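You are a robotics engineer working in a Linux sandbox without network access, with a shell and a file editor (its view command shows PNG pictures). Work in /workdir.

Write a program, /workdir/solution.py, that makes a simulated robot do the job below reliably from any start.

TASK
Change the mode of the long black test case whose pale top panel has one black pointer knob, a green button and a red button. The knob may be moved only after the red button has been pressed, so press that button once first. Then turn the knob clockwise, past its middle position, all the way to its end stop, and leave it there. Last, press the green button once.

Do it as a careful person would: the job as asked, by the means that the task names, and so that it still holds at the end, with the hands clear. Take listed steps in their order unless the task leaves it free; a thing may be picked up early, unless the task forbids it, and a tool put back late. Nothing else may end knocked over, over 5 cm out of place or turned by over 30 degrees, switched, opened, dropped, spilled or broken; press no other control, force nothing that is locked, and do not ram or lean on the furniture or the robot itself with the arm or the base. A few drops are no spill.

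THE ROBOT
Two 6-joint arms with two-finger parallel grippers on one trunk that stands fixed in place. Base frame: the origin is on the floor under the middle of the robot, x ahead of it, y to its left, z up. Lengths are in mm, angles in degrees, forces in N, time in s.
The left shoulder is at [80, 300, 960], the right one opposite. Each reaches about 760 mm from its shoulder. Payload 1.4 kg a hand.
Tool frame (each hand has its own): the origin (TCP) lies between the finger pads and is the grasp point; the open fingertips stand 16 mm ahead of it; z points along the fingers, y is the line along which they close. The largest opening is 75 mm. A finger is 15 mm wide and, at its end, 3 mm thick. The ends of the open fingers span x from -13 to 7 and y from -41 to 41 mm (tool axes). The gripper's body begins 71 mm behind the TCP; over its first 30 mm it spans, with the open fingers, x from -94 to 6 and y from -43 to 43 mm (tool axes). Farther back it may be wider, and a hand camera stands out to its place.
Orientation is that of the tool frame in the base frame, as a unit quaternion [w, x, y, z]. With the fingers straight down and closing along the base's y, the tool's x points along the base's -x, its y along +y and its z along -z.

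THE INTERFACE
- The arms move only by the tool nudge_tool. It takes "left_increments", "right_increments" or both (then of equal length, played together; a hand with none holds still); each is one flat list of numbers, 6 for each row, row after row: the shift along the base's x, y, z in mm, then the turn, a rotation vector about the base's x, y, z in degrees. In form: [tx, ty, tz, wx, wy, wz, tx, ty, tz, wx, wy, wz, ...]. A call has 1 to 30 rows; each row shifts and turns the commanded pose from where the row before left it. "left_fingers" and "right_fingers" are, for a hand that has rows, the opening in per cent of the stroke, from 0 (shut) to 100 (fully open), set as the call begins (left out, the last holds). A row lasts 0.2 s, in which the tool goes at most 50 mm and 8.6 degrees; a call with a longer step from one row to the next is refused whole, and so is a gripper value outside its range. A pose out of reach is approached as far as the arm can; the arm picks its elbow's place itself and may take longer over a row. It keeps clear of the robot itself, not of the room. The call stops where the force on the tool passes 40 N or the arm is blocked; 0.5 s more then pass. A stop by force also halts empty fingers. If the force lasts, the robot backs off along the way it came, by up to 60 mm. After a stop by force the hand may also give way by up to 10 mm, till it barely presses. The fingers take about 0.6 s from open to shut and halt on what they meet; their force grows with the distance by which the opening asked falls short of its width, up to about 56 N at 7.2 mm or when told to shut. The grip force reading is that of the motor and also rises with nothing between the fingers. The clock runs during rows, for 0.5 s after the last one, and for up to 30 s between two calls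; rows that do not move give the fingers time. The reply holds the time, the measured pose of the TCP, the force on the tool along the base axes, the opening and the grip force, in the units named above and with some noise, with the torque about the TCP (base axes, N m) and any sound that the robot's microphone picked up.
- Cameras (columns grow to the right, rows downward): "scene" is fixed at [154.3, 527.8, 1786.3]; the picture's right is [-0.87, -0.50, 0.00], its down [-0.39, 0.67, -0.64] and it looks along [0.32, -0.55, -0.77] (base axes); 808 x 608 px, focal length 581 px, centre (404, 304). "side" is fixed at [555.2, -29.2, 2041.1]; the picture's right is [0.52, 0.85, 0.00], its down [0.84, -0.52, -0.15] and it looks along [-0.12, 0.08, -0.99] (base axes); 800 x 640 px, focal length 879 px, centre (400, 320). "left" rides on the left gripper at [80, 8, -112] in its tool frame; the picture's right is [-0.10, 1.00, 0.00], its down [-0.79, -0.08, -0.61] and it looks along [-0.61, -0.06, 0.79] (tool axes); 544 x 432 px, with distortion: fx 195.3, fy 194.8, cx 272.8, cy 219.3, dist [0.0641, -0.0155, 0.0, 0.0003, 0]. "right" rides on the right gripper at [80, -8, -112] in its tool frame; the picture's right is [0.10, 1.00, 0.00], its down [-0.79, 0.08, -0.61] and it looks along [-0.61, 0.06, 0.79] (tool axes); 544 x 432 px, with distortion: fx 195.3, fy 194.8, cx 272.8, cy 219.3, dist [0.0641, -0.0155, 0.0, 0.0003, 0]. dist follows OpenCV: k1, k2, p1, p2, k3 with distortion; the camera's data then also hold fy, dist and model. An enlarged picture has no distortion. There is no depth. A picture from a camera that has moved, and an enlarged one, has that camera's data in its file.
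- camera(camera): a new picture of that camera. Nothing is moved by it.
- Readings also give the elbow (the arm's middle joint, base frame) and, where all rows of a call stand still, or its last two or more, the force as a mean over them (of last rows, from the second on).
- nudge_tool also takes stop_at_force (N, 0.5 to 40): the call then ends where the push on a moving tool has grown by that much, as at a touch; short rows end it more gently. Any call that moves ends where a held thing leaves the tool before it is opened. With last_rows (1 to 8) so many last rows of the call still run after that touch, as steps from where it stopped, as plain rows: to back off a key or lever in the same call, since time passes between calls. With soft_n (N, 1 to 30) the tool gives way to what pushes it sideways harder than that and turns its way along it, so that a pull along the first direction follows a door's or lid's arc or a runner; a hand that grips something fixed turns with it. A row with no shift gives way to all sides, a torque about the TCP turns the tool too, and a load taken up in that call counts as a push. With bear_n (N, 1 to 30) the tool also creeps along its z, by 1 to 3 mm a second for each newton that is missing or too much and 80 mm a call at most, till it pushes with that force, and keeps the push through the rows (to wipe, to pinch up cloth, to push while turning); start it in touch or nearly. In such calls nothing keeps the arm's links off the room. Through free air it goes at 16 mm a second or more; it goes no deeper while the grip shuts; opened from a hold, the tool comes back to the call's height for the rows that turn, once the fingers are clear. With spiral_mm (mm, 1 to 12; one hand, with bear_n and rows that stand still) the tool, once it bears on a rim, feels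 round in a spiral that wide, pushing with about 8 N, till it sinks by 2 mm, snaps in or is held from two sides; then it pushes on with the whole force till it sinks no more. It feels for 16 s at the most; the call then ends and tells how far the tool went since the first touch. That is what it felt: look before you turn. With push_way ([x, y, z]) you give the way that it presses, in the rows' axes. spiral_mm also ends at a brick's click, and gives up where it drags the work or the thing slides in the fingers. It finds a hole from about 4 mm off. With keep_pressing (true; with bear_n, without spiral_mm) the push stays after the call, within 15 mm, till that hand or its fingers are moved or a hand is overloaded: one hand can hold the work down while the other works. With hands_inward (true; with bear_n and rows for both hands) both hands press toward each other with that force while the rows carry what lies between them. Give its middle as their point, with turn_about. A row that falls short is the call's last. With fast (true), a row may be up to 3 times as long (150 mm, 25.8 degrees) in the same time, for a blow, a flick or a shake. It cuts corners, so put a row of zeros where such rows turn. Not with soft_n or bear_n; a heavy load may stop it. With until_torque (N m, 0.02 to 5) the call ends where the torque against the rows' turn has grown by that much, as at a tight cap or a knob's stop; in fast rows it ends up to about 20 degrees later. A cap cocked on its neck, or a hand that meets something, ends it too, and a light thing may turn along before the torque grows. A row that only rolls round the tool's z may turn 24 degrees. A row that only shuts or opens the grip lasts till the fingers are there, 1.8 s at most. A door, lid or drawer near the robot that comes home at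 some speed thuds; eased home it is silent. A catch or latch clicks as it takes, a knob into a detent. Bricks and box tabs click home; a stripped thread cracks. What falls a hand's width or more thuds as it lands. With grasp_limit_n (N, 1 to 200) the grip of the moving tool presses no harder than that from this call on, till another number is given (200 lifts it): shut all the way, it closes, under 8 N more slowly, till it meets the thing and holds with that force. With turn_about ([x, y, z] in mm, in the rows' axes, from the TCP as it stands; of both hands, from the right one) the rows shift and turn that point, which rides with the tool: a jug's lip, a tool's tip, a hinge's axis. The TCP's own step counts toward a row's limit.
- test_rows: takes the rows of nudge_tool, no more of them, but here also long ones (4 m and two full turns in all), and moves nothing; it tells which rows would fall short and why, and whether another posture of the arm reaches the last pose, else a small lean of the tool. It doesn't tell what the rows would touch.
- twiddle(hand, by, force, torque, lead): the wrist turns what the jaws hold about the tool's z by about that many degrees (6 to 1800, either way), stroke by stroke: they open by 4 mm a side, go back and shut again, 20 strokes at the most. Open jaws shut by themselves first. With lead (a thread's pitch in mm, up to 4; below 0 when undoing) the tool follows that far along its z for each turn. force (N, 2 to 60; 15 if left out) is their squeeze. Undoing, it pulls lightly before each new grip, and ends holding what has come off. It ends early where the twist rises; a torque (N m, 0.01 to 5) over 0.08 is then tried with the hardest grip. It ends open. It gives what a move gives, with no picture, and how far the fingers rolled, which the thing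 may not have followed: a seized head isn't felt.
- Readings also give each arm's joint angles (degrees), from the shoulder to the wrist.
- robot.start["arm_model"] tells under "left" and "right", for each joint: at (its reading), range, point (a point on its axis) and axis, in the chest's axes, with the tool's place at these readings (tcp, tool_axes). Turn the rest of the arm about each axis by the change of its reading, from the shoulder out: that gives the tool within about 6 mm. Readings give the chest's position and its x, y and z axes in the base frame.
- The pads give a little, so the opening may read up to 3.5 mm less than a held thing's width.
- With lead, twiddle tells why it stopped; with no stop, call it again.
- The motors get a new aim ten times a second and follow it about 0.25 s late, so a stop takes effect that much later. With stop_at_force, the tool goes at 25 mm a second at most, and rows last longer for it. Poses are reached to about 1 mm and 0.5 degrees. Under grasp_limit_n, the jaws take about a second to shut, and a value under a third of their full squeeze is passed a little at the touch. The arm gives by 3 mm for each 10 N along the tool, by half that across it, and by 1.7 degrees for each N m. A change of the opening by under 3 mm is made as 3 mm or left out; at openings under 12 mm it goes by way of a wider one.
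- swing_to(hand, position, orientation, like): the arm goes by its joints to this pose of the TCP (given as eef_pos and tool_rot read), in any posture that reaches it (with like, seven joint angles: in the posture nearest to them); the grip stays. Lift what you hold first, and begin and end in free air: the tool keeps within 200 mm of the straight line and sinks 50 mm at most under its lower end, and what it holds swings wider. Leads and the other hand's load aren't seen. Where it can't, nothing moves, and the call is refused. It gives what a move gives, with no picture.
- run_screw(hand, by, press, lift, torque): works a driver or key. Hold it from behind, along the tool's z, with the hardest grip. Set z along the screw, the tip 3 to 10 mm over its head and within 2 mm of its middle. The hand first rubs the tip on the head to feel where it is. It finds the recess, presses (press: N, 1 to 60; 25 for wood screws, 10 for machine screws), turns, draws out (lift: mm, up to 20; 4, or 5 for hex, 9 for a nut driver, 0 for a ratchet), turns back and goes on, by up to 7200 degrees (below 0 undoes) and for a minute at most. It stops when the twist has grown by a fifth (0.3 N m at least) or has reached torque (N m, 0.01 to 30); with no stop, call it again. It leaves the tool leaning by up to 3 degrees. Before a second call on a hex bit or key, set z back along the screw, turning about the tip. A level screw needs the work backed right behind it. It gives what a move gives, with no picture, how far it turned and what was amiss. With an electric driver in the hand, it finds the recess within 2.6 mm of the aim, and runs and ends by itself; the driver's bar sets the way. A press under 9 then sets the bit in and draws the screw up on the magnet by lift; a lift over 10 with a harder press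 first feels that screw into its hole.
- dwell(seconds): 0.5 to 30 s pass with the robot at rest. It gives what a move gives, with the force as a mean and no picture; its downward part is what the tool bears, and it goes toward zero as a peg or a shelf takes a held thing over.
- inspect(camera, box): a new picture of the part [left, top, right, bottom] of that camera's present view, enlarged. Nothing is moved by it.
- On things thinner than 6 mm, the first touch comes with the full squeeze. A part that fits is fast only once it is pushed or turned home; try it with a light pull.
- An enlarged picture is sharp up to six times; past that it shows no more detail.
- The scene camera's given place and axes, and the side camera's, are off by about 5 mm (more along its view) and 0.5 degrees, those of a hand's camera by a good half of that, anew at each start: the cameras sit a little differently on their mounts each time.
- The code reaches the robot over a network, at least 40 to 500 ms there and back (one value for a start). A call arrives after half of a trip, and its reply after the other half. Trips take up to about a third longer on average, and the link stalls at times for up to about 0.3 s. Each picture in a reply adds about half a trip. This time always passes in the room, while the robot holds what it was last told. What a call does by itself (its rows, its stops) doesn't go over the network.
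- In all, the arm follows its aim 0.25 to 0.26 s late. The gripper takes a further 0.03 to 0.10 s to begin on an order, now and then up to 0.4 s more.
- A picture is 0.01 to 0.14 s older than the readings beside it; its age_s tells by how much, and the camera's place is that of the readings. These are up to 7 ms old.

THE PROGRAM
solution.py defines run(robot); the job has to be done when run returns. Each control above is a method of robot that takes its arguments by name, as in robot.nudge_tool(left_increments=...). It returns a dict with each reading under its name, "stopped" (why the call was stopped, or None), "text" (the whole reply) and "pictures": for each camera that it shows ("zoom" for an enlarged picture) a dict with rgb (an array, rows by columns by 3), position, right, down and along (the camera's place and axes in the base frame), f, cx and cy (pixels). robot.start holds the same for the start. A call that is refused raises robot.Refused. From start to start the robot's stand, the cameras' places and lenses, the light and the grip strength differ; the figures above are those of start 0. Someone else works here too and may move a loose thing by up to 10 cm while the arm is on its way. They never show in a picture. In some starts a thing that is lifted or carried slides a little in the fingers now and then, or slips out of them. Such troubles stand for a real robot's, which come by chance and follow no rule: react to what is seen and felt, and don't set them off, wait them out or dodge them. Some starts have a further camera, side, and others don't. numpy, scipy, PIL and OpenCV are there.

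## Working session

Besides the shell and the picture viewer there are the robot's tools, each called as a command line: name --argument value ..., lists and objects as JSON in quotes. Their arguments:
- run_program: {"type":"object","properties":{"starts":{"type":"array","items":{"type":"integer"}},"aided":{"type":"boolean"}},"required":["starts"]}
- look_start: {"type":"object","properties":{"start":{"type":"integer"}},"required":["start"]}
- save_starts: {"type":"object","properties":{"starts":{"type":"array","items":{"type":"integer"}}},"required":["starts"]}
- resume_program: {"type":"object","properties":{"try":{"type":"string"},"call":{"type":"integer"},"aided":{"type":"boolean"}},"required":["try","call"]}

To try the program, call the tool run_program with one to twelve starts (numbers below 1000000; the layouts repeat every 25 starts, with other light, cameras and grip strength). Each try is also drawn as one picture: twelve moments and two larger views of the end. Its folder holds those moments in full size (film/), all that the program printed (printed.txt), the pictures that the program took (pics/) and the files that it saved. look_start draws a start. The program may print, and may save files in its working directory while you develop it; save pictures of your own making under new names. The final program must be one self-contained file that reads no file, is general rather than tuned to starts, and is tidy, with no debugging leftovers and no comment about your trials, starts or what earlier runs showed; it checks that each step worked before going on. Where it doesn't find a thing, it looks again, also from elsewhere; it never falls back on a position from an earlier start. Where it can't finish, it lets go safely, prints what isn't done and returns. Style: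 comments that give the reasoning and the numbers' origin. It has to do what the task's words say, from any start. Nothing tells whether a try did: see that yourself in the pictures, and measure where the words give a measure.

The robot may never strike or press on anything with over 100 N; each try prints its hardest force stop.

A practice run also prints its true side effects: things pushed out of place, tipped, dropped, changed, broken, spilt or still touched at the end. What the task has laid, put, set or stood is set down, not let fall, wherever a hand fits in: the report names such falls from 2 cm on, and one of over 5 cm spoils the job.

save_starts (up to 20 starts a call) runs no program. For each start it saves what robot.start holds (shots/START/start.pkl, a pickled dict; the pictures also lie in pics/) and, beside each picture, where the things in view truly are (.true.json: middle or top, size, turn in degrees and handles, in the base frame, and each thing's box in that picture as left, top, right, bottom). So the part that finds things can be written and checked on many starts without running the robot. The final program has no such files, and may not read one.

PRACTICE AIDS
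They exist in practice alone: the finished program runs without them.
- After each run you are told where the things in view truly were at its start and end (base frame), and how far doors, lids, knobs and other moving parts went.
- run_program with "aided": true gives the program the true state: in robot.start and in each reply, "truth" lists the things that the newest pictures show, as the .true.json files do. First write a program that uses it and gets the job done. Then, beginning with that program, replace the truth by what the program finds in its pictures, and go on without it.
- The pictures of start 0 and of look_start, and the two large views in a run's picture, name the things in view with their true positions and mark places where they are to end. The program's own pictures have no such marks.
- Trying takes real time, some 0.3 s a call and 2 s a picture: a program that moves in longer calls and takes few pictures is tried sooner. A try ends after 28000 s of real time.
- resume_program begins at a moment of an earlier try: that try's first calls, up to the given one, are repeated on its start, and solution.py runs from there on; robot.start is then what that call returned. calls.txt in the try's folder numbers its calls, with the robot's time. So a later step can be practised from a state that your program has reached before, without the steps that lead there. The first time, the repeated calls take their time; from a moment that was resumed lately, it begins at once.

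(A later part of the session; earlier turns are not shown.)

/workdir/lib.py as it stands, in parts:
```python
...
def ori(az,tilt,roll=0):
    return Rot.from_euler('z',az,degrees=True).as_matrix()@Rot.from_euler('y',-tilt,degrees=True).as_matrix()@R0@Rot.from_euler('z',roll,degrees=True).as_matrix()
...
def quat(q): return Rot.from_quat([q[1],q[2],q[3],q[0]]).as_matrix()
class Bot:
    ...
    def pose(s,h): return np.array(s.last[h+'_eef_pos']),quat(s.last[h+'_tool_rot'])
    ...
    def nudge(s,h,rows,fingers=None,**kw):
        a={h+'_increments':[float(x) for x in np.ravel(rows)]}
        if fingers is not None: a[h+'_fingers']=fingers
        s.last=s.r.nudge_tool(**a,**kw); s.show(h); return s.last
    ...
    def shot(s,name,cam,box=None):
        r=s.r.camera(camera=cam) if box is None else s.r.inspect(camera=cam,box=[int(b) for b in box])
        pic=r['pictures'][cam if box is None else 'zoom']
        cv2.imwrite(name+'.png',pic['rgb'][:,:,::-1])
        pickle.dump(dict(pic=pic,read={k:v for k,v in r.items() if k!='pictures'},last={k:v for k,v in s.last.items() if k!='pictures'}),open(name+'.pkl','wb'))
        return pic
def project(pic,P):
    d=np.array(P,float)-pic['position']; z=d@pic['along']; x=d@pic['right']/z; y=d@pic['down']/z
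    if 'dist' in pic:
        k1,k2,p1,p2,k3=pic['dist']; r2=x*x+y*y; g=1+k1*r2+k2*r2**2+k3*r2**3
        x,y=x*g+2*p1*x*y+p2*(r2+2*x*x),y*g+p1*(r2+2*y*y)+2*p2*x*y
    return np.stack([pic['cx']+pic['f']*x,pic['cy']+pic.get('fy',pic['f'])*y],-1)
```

View /workdir/m1.png

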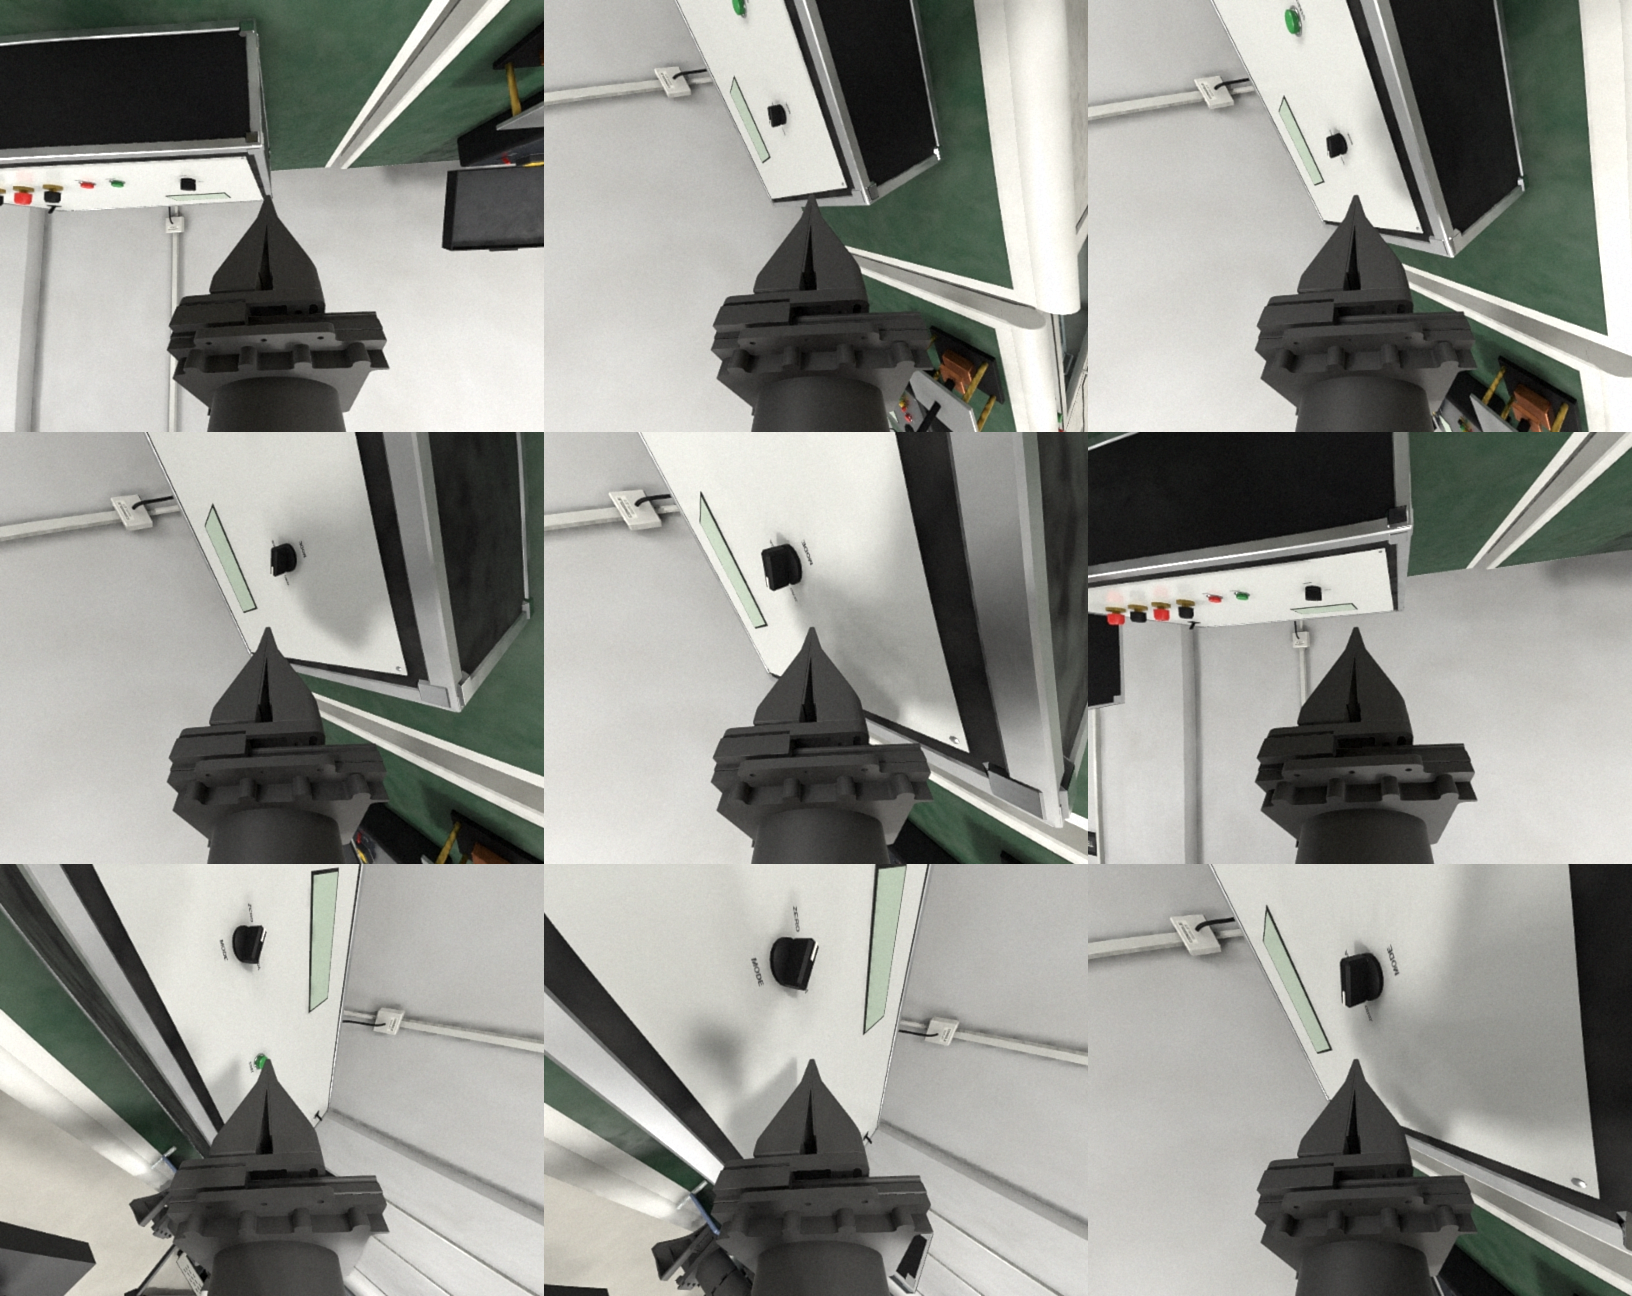

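```bash
cd /workdir; cat > pnp.py <<'EOF'
from lib import *
from scipy.optimize import least_squares
from scipy import ndimage as ndi
def ray(pic,u,v): return pic['along']+pic['right']*(u-pic['cx'])/pic['f']+pic['down']*(v-pic['cy'])/pic['f']
st=pickle.load(open('shots/0/start.pkl','rb')); pic=st['pictures']['side']
def hit(u,v,z): r=ray(pic,u,v); return pic['position']+r*(z-pic['position'][2])/r[2]
if __name__=='__main__':
  for p in [(373.5,497,1100),(422,466.5,1100),(636.5,486,1091),(672,541,1091),(539,626,1091),(505,571,1091),(593,268,1091),(776,545,1091),(61,597,1091),(603,229,1095),(313.5,546,1124),(261,580,1124)]: print(p,hit(*p).round(1))
def moved(pic,x):
    r=Rot.from_rotvec(np.radians(x[3:6])).as_matrix(); p=dict(pic); p['position']=pic['position']+x[:3]
    for k in('right','down','along'): p[k]=r@pic[k]
    return p
EOF
python3 pnp.py; python3 - <<'EOF'
import cv2,numpy as np
D='/workdir/runs/004_start0/'
ims=[]
for n in (3,5,6,16,17,2):
    im=cv2.imread(D+'a%02d.png'%n)[40:260,170:370] if n!=6 else cv2.imread(D+'a%02d.png'%n)[30:250,160:360]
    if n in(16,17): im=cv2.imread(D+'a%02d.png'%n)[0:220,200:400]
    ims.append(cv2.resize(im,None,fx=3,fy=3,interpolation=cv2.INTER_CUBIC))
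cv2.imwrite('/workdir/m1.png',np.vstack([np.hstack(ims[:3]),np.hstack(ims[3:])]))
EOF
```

```text
(373.5, 497, 1100) [ 582.9  -78.8 1100. ]
(422, 466.5, 1100) [ 582.7  -18.8 1100. ]
(636.5, 486, 1091) [ 719.6  164.8 1091. ]
(672, 541, 1091) [ 786.6  164.9 1091. ]
(539, 626, 1091) [ 785.6   -1.2 1091. ]
(505, 571, 1091) [ 720.3   -1.5 1091. ]
(593, 268, 1091) [ 498.1  255.5 1091. ]
(776, 545, 1091) [ 847.3  255.9 1091. ]
(61, 597, 1091) [ 499.9 -410.5 1091. ]
(603, 229, 1095) [ 467.4  287.9 1095. ]
(313.5, 546, 1124) [ 592.  -154.9 1124. ]
(261, 580, 1124) [ 593.  -217.2 1124. ]
```

View /workdir/m1.png

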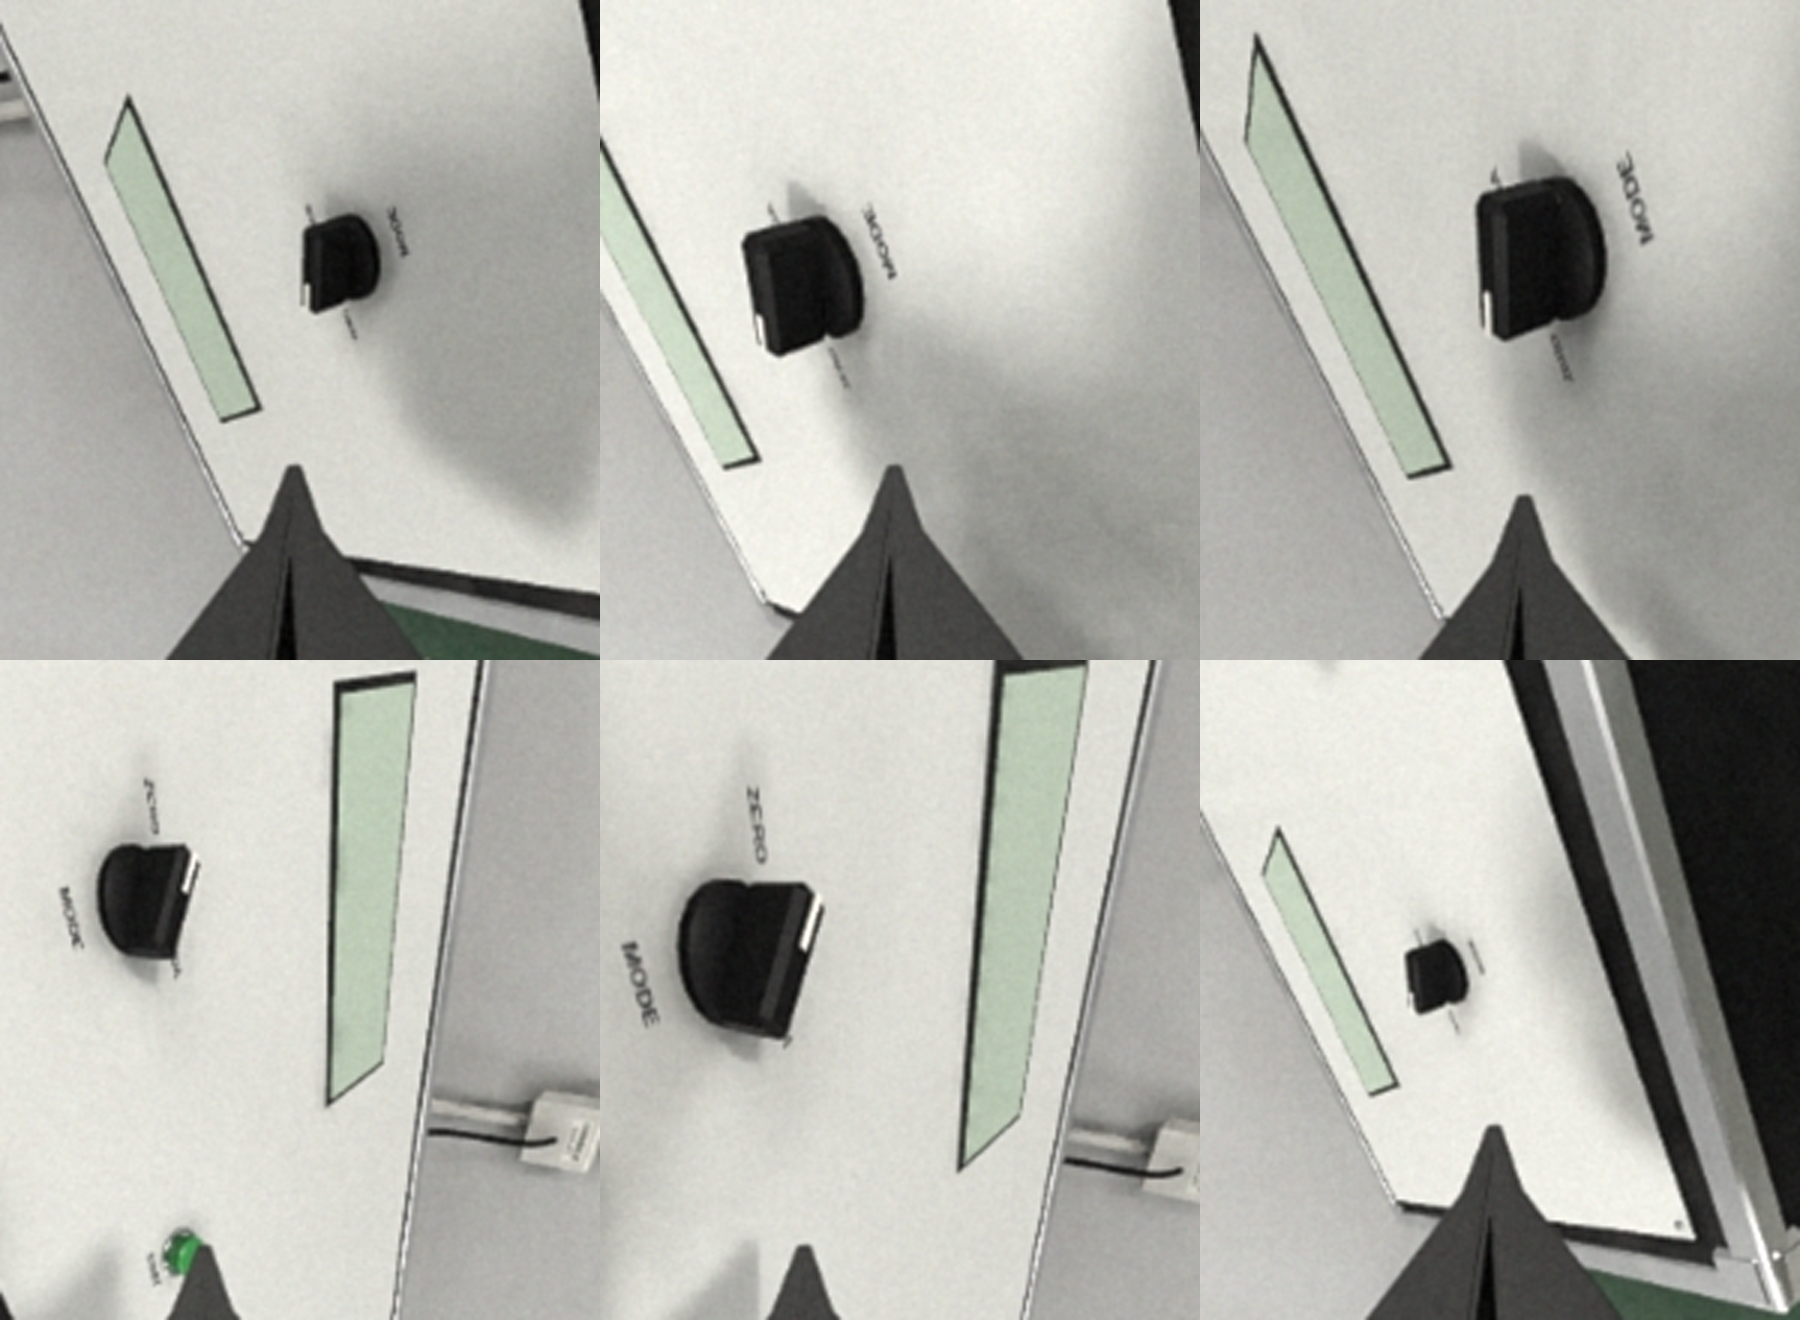

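```bash
cd /workdir; cat > kfit.py <<'EOF'
from lib import *
from scipy.optimize import least_squares
from scipy import ndimage as ndi
from scipy.spatial import ConvexHull
def model(x,dims=(15,4,15,5,22,2)):
    rd,hd,L,W,H,c=dims
    a=np.linspace(0,2*np.pi,40,endpoint=False)
    disc=np.array([(rd*np.cos(t),rd*np.sin(t),z) for t in a for z in(0,hd)])
    bar=np.array([(sx*l,sy*w,z) for sx in(-1,1) for sy in(-1,1) for l,w,z in[(L,W-c,hd),(L-c,W,hd),(L,W-c,H-c),(L-c,W,H-c),(L-c,W-c,H)]])
    R=Rot.from_euler('z',x[3],degrees=True).as_matrix()
    return [disc+x[:3],bar@R.T+x[:3]]
def sdist(pic,parts,pts):
    d=[]
    for p in parts:
        e=ConvexHull(project(pic,p)).equations; d.append((pts@e[:,:2].T+e[:,2]).max(1))
    return np.min(d,0)
def contour(pic,seed,up=1):
    g=pic['rgb'].astype(np.float32).mean(2)
    g=cv2.resize(g,None,fx=up,fy=up,interpolation=cv2.INTER_CUBIC)
    s=((np.array(seed)+.5)*up).astype(int)
    w=g[max(0,s[1]-40*up):s[1]+40*up,max(0,s[0]-40*up):s[0]+40*up]
    thr=(np.percentile(g,80)*.8+np.percentile(w,1))/2
    lab,n=ndi.label(ndi.binary_opening(g<thr,iterations=1))
    best=min([i for i in range(1,n+1) if (lab==i).sum()>100*up*up],key=lambda i:np.linalg.norm(np.array(ndi.center_of_mass(lab==i))[::-1]-s))
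    m=lab==best
    c=max(cv2.findContours(m.astype(np.uint8),cv2.RETR_EXTERNAL,cv2.CHAIN_APPROX_NONE)[0],key=len)[:,0]
    return (c+.5)/up
if __name__=='__main__':
    pic=pickle.load(open('runs/002_start12/knob.pkl','rb'))['pic']; print(pic['f'],pic['cx'],pic['cy'])
    c=contour(pic,(355,370))
    s=least_squares(lambda x:sdist(pic,model([x[0],x[1],1090,x[2]],[x[3],x[4],x[5],x[6],x[7],x[8]]),c)+.5,[547,169,50,15,4,15,5,22,2],loss='soft_l1'); print(s.x.round(2),s.fun.std())
    import glob
    K=np.array([590,120,1090.])
    for f in sorted(glob.glob('runs/004_start0/a*.pkl'))+['runs/003_start0/l_far.pkl','runs/003_start0/l_near.pkl','runs/003_start0/l_mid2.pkl']:
        d=pickle.load(open(f,'rb')); pic=d['pic']
        c=contour(pic,project(pic,K+[0,0,22]),4)
        s=least_squares(lambda x:sdist(pic,model(x),c)+.125,[*K+[0,0,12],50],loss='soft_l1',f_scale=.3)
        P=np.array(d['last']['left_eef_pos']); R=quat(d['last']['left_tool_rot'])
        print(f[-9:],P,(s.x-[*K,0]).round(1),s.fun.std().round(2),'in tool',(R.T@(s.x[:3]-K)).round(1),d['last']['left_joint angles'][1:5])
EOF
python3 kfit.py
```

```text
6347.8 776.4 -1292.0
[547.58 170.37  50.02  15.04   5.11  15.58   5.24  23.59   1.96] 2.333625118459834
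0/a00.pkl [ 318.4  300.2 1218.5] [ 21.2 -24.5  15.3 422.1] 0.19 in tool [-25.4 -24.5   6.2] [-16.7, 0.0, 69.8, 77.3]
0/a01.pkl [ 380.8  239.2 1218.3] [ 10.7 -11.7  18.8  50.4] 0.29 in tool [  4.  -24.3   0.9] [-12.7, 0.0, 80.2, 63.3]
0/a02.pkl [ 437.1  179.6 1196.6] [  6.7 -10.2  20.9  47.6] 0.26 in tool [  4.5 -23.5  -3.7] [-5.3, 0.0, 80.8, 52.0]
0/a03.pkl [ 510.1  178.3 1202.1] [ 2.2 -4.  17.9 48.4] 0.5 in tool [  1.1 -17.   -7.1] [10.2, 0.0, 64.2, 51.7]
0/a04.pkl [ 546.9  177.9 1167.8] [-2.1 -2.5 17.7 47.9] 0.59 in tool [  2. -14. -11.] [16.6, 0.0, 63.8, 47.2]
0/a05.pkl [ 553.3  177.9 1129.8] [-4.4 -3.2 18.4 45.9] 0.53 in tool [  3.7 -13.5 -13.1] [15.7, 0.0, 73.4, 39.4]
0/a06.pkl [ 579.3  178.2 1144.6] [-3.8 -1.5 15.8 47.3] 0.72 in tool [  1.9 -11.7 -11.2] [21.4, 0.0, 63.9, 40.8]
0/a07.pkl [ 552.6  179.  1132.5] [-4.5 -3.4 18.2 45.7] 0.51 in tool [  3.9 -13.5 -12.8] [15.4, 0.0, 73.4, 39.3]
0/a08.pkl [ 522.1  179.1 1135.4] [-4.7 -6.7 19.7 45. ] 0.41 in tool [  6.7 -15.8 -12.7] [8.2, 0.0, 82.0, 37.5]
0/a09.pkl [ 548.8  179.  1142.4] [-4.2 -3.6 17.5 45.7] 0.53 in tool [  3.7 -13.5 -11.8] [13.6, 0.0, 74.7, 37.8]
0/a10.pkl [ 549.8  208.9 1141.6] [-2.9 -3.2 15.  51.8] 0.56 in tool [  3.  -11.9  -9.6] [14.0, 0.0, 74.1, 39.3]
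0/a11.pkl [ 547.6  179.3 1140.9] [-4.  -5.5 17.5 45.9] 0.52 in tool [  5.4 -14.2 -11.1] [14.0, 0.0, 74.1, 38.9]
0/a12.pkl [ 546.   149.2 1140.2] [-5.2 -5.4 19.1 45.6] 0.49 in tool [  5.8 -14.8 -12.9] [14.3, 0.0, 74.1, 38.0]
0/a13.pkl [ 550.5  179.1 1141.2] [-4.6 -3.3 17.9 45.8] 0.54 in tool [  3.7 -13.5 -12.5] [14.2, 0.0, 74.1, 38.2]
0/a14.pkl [ 550.5  179.1 1141.1] [-4.6 -3.3 17.8 45.8] 0.54 in tool [  3.7 -13.5 -12.5] [14.2, 0.0, 74.1, 38.2]
0/a15.pkl [ 380.5  239.7 1222.6] [ 13.4 -21.2  18.1 400.9] 0.2 in tool [-24.4 -18.8   3.2] [-9.3, 0.0, 68.2, 66.7]
0/a16.pkl [ 490.3   59.4 1205.8] [  3.7 -12.5   2.9  59.2] 0.6 in tool [-12.1   4.8   2.9] [30.6, 0.0, 30.0, 71.3]
0/a17.pkl [ 547.5   60.7 1151.9] [-1.6 -5.7  7.8 49.2] 1.08 in tool [-6.4  5.3 -5.1] [31.2, 0.0, 44.8, 54.0]
l_far.pkl [ 516.1  161.2 1178.2] [-0.4 -7.9 19.1 47.8] 0.49 in tool [  5.7 -17.4  -9.6] [14.5, 0.0, 61.3, 54.9]
_near.pkl [ 576.1  145.9 1134.9] [-4.2 -5.7 16.5 48.4] 0.64 in tool [  6.  -12.7 -11.2] [26.1, 0.0, 56.0, 48.4]
_mid2.pkl [ 583.4  143.4 1139.9] [-3.5 -2.7 16.7 47.5] 0.78 in tool [  2.9 -12.  -12.1] [29.3, 0.0, 49.5, 51.9]
```

```bash
cd /workdir; cat > kdim.py <<'EOF'
from kfit import *
pic=pickle.load(open('runs/002_start12/knob.pkl','rb'))['pic']
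g=pic['rgb'].astype(np.float32).mean(2)
m=ndi.binary_fill_holes(g<62); lab,n=ndi.label(m); m=lab==lab[370,355]
c=max(cv2.findContours(m.astype(np.uint8),cv2.RETR_EXTERNAL,cv2.CHAIN_APPROX_NONE)[0],key=len)[:,0]+.5
f=lambda x:model([x[0],x[1],1090,x[2]],[x[3],x[4],x[5],x[6],x[7],x[8]])
s=least_squares(lambda x:np.r_[sdist(pic,f(x),c)+.5,(x[7]-22)*3],[547,169,50,15,4,15,5,22,2],loss='soft_l1'); print(s.x.round(2),s.fun.std())
im=cv2.resize((np.clip(pic['rgb'][:,:,::-1]/255.*2,0,1)**.8*255).astype(np.uint8),None,fx=2,fy=2)
for p in f(s.x):
    for u,v in project(pic,p): cv2.circle(im,(int(u*2),int(v*2)),2,(0,255,255),-1)
cv2.imwrite('m1.png',im[280:1060,380:1060])
EOF
python3 kdim.py
```

```text
[547.35 169.86  50.1   15.     4.51  15.84   5.23  22.54   1.9 ] 1.4936264435389393
```

View /workdir/m1.png

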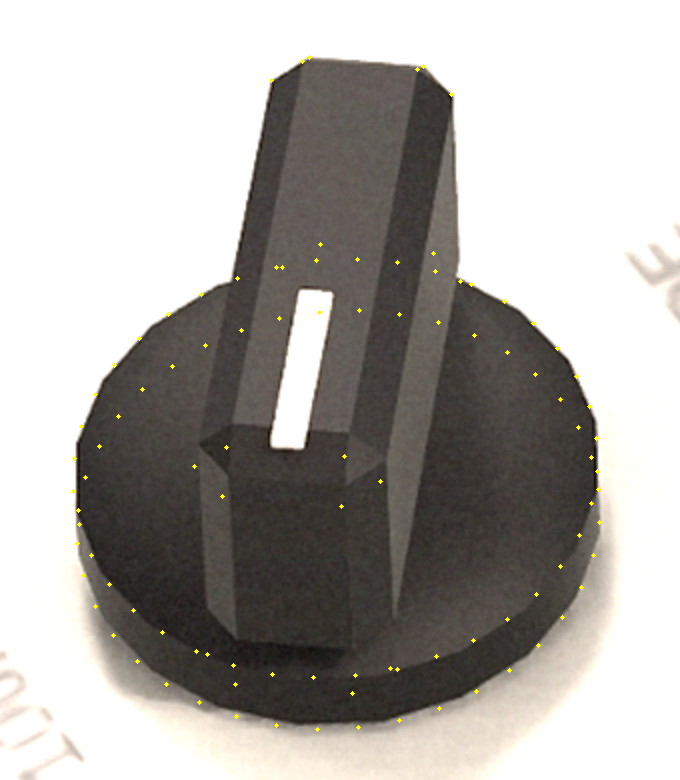

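```bash
cd /workdir; cat > kdim2.py <<'EOF'
from kfit import *
pic=pickle.load(open('runs/002_start12/knob.pkl','rb'))['pic']
obs=np.array([(305,58),(420,67),(232,424),(350,434),(272,80),(454,97),(198,443),(386,462),(228,474),(346,484),(238,638),(352,647),(398,617),(300,289),(334,291),(271,447),(305,449)],float)
obs=(obs+[380,280]+.5)/2
g=pic['rgb'].astype(np.float32).mean(2)
m=ndi.binary_fill_holes(g<62); lab,n=ndi.label(m); m=lab==lab[370,355]
c=max(cv2.findContours(m.astype(np.uint8),cv2.RETR_EXTERNAL,cv2.CHAIN_APPROX_NONE)[0],key=len)[:,0]+.5
c=c[c[:,1]>285]
def res(x):
    X,Y,Z,b,hd,L,W,H,ch,zb,l0,l1,lw=x
    p=np.array([(-L+ch,-(W-ch),H),(-L+ch,W-ch,H),(L-ch,-(W-ch),H),(L-ch,W-ch,H),(-L+ch,-W,H-ch),(-L+ch,W,H-ch),(L-ch,-W,H-ch),(L-ch,W,H-ch),(L,-(W-ch),H-ch),(L,W-ch,H-ch),(L,-(W-ch),zb),(L,W-ch,zb),(L-ch,W,zb),(l0,-lw,H+.4),(l0,lw,H+.4),(l1,-lw,H+.4),(l1,lw,H+.4)])
    P=p@Rot.from_euler('z',b,degrees=True).as_matrix().T+[X,Y,Z]
    return np.r_[(project(pic,P)-obs).ravel(),.2*(sdist(pic,model([X,Y,Z,b],(15,hd,L,W,H,ch))[:1],c)+.5),(Z-1090)*.3]
s=least_squares(res,[547,169,1090,50,4,15,5,22,2,5,2,13,1]); print(dict(zip('X,Y,Z,b,hd,L,W,H,ch,zb,l0,l1,lw'.split(','),s.x.round(2).tolist())),s.fun[:34].std(),s.fun[34:].std()*5)
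EOF
python3 kdim2.py
```

```text
{'X': 547.74, 'Y': 170.79, 'Z': 1091.15, 'b': 50.33, 'hd': 4.52, 'L': 15.12, 'W': 5.3, 'H': 23.52, 'ch': 2.0, 'zb': 7.8, 'l0': 3.63, 'l1': 14.76, 'lw': 0.95} 1.0070919754591732 2.0069851164123573
```

```bash
cd /workdir; cat >> lib.py <<'EOF'
def truth(b,key,src=None):
    for t in (src or b.last).get('truth',[]):
        if key in t['name']: return t
def az_of(h,T): return np.degrees(np.arctan2(T[1]-(300 if h=='left' else -300),T[0]-60))
class Cmd(Bot):
    def __init__(s,robot):
        super().__init__(robot); s.cmd={h:s.pose(h) for h in('left','right')}
    def to(s,h,p,R=None,step=35,turn=7,still=0,**kw):
        P,Q=s.cmd[h]; R=Q if R is None else R
        d=np.array(p)-P; w=np.degrees(Rot.from_matrix(R@Q.T).as_rotvec())
        n=int(max(1,np.ceil(np.linalg.norm(d)/step),np.ceil(np.linalg.norm(w)/turn)))
        s.nudge(h,[np.r_[d,w]/n]*n+[[0]*6]*still,**kw); s.cmd[h]=(np.array(p,float),R)
        P,Q=s.pose(h); print('   err',np.round(P-p,1),np.round(np.degrees(Rot.from_matrix(Q@R.T).as_rotvec()),1))
EOF
cat > body.py <<'EOF'
def run(robot):
    b=Cmd(robot)
    red=np.array(truth(b,'stop')['handles'][0]); K=np.array(truth(b,'dial')['pivot']); green=np.array(truth(b,'start')['handles'][0])
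    pickle.dump(dict(red=red,green=green,K=K),open('truth.pk','wb'))
    tip=np.array([1.5,0,16])
    for h,sg in(('right',-1),('left',1)):
        P,R=b.pose(h)
        b.to(h,[250,P[1],P[2]+10],ori(0,5))
        b.to(h,[250,P[1],1080],ori(0,25))
        b.to(h,[300,sg*260,1270],ori(-sg*20,58))
        b.shot(h+'_look',h)
        b.shot(h+'_open',h,[272-80,200-40,272+80,200+40])
        b.nudge(h,[[0]*6]*4,fingers=0)
        b.shot(h+'_shut',h,[272-45,205-36,272+45,205+36])
    h='right'
    for nm,T in(('red',red),('green',green)):
        R=ori(az_of(h,T)+10,52,-85)
        b.to(h,T-R@tip+[-110,-50,100],R); b.shot(nm+'0',h)
        b.to(h,T-R@tip+[-25,0,55],R); b.shot(nm+'1',h,[272-68,165-54,272+68,165+54])
        b.to(h,T-R@tip+[-10,5,42],R); b.shot(nm+'2',h,[272-68,165-54,272+68,165+54])
    b.to(h,[320,-260,1230])
    h='left'
    for nm,roll,da,side in(('ka',-85,-8,1),('kb',85,8,-1)):
        R=ori(az_of(h,K)+da,52,roll)
        b.to(h,[360,240,1240],ori(-20,55,0))
        b.to(h,K-R@tip+[-130,side*20+30,110],R); b.shot(nm+'0',h)
        b.to(h,K-R@tip+[-30,side*25,65],R); b.shot(nm+'1',h,[272-68,160-54,272+68,160+54])
        b.to(h,K-R@tip+[-15,side*28,50],R); b.shot(nm+'2',h,[272-68,160-54,272+68,160+54])
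        b.to(h,K-R@tip+[-130,side*20+30,110],R)
EOF
cat lib.py body.py > solution.py
```

```text
(no output)
```

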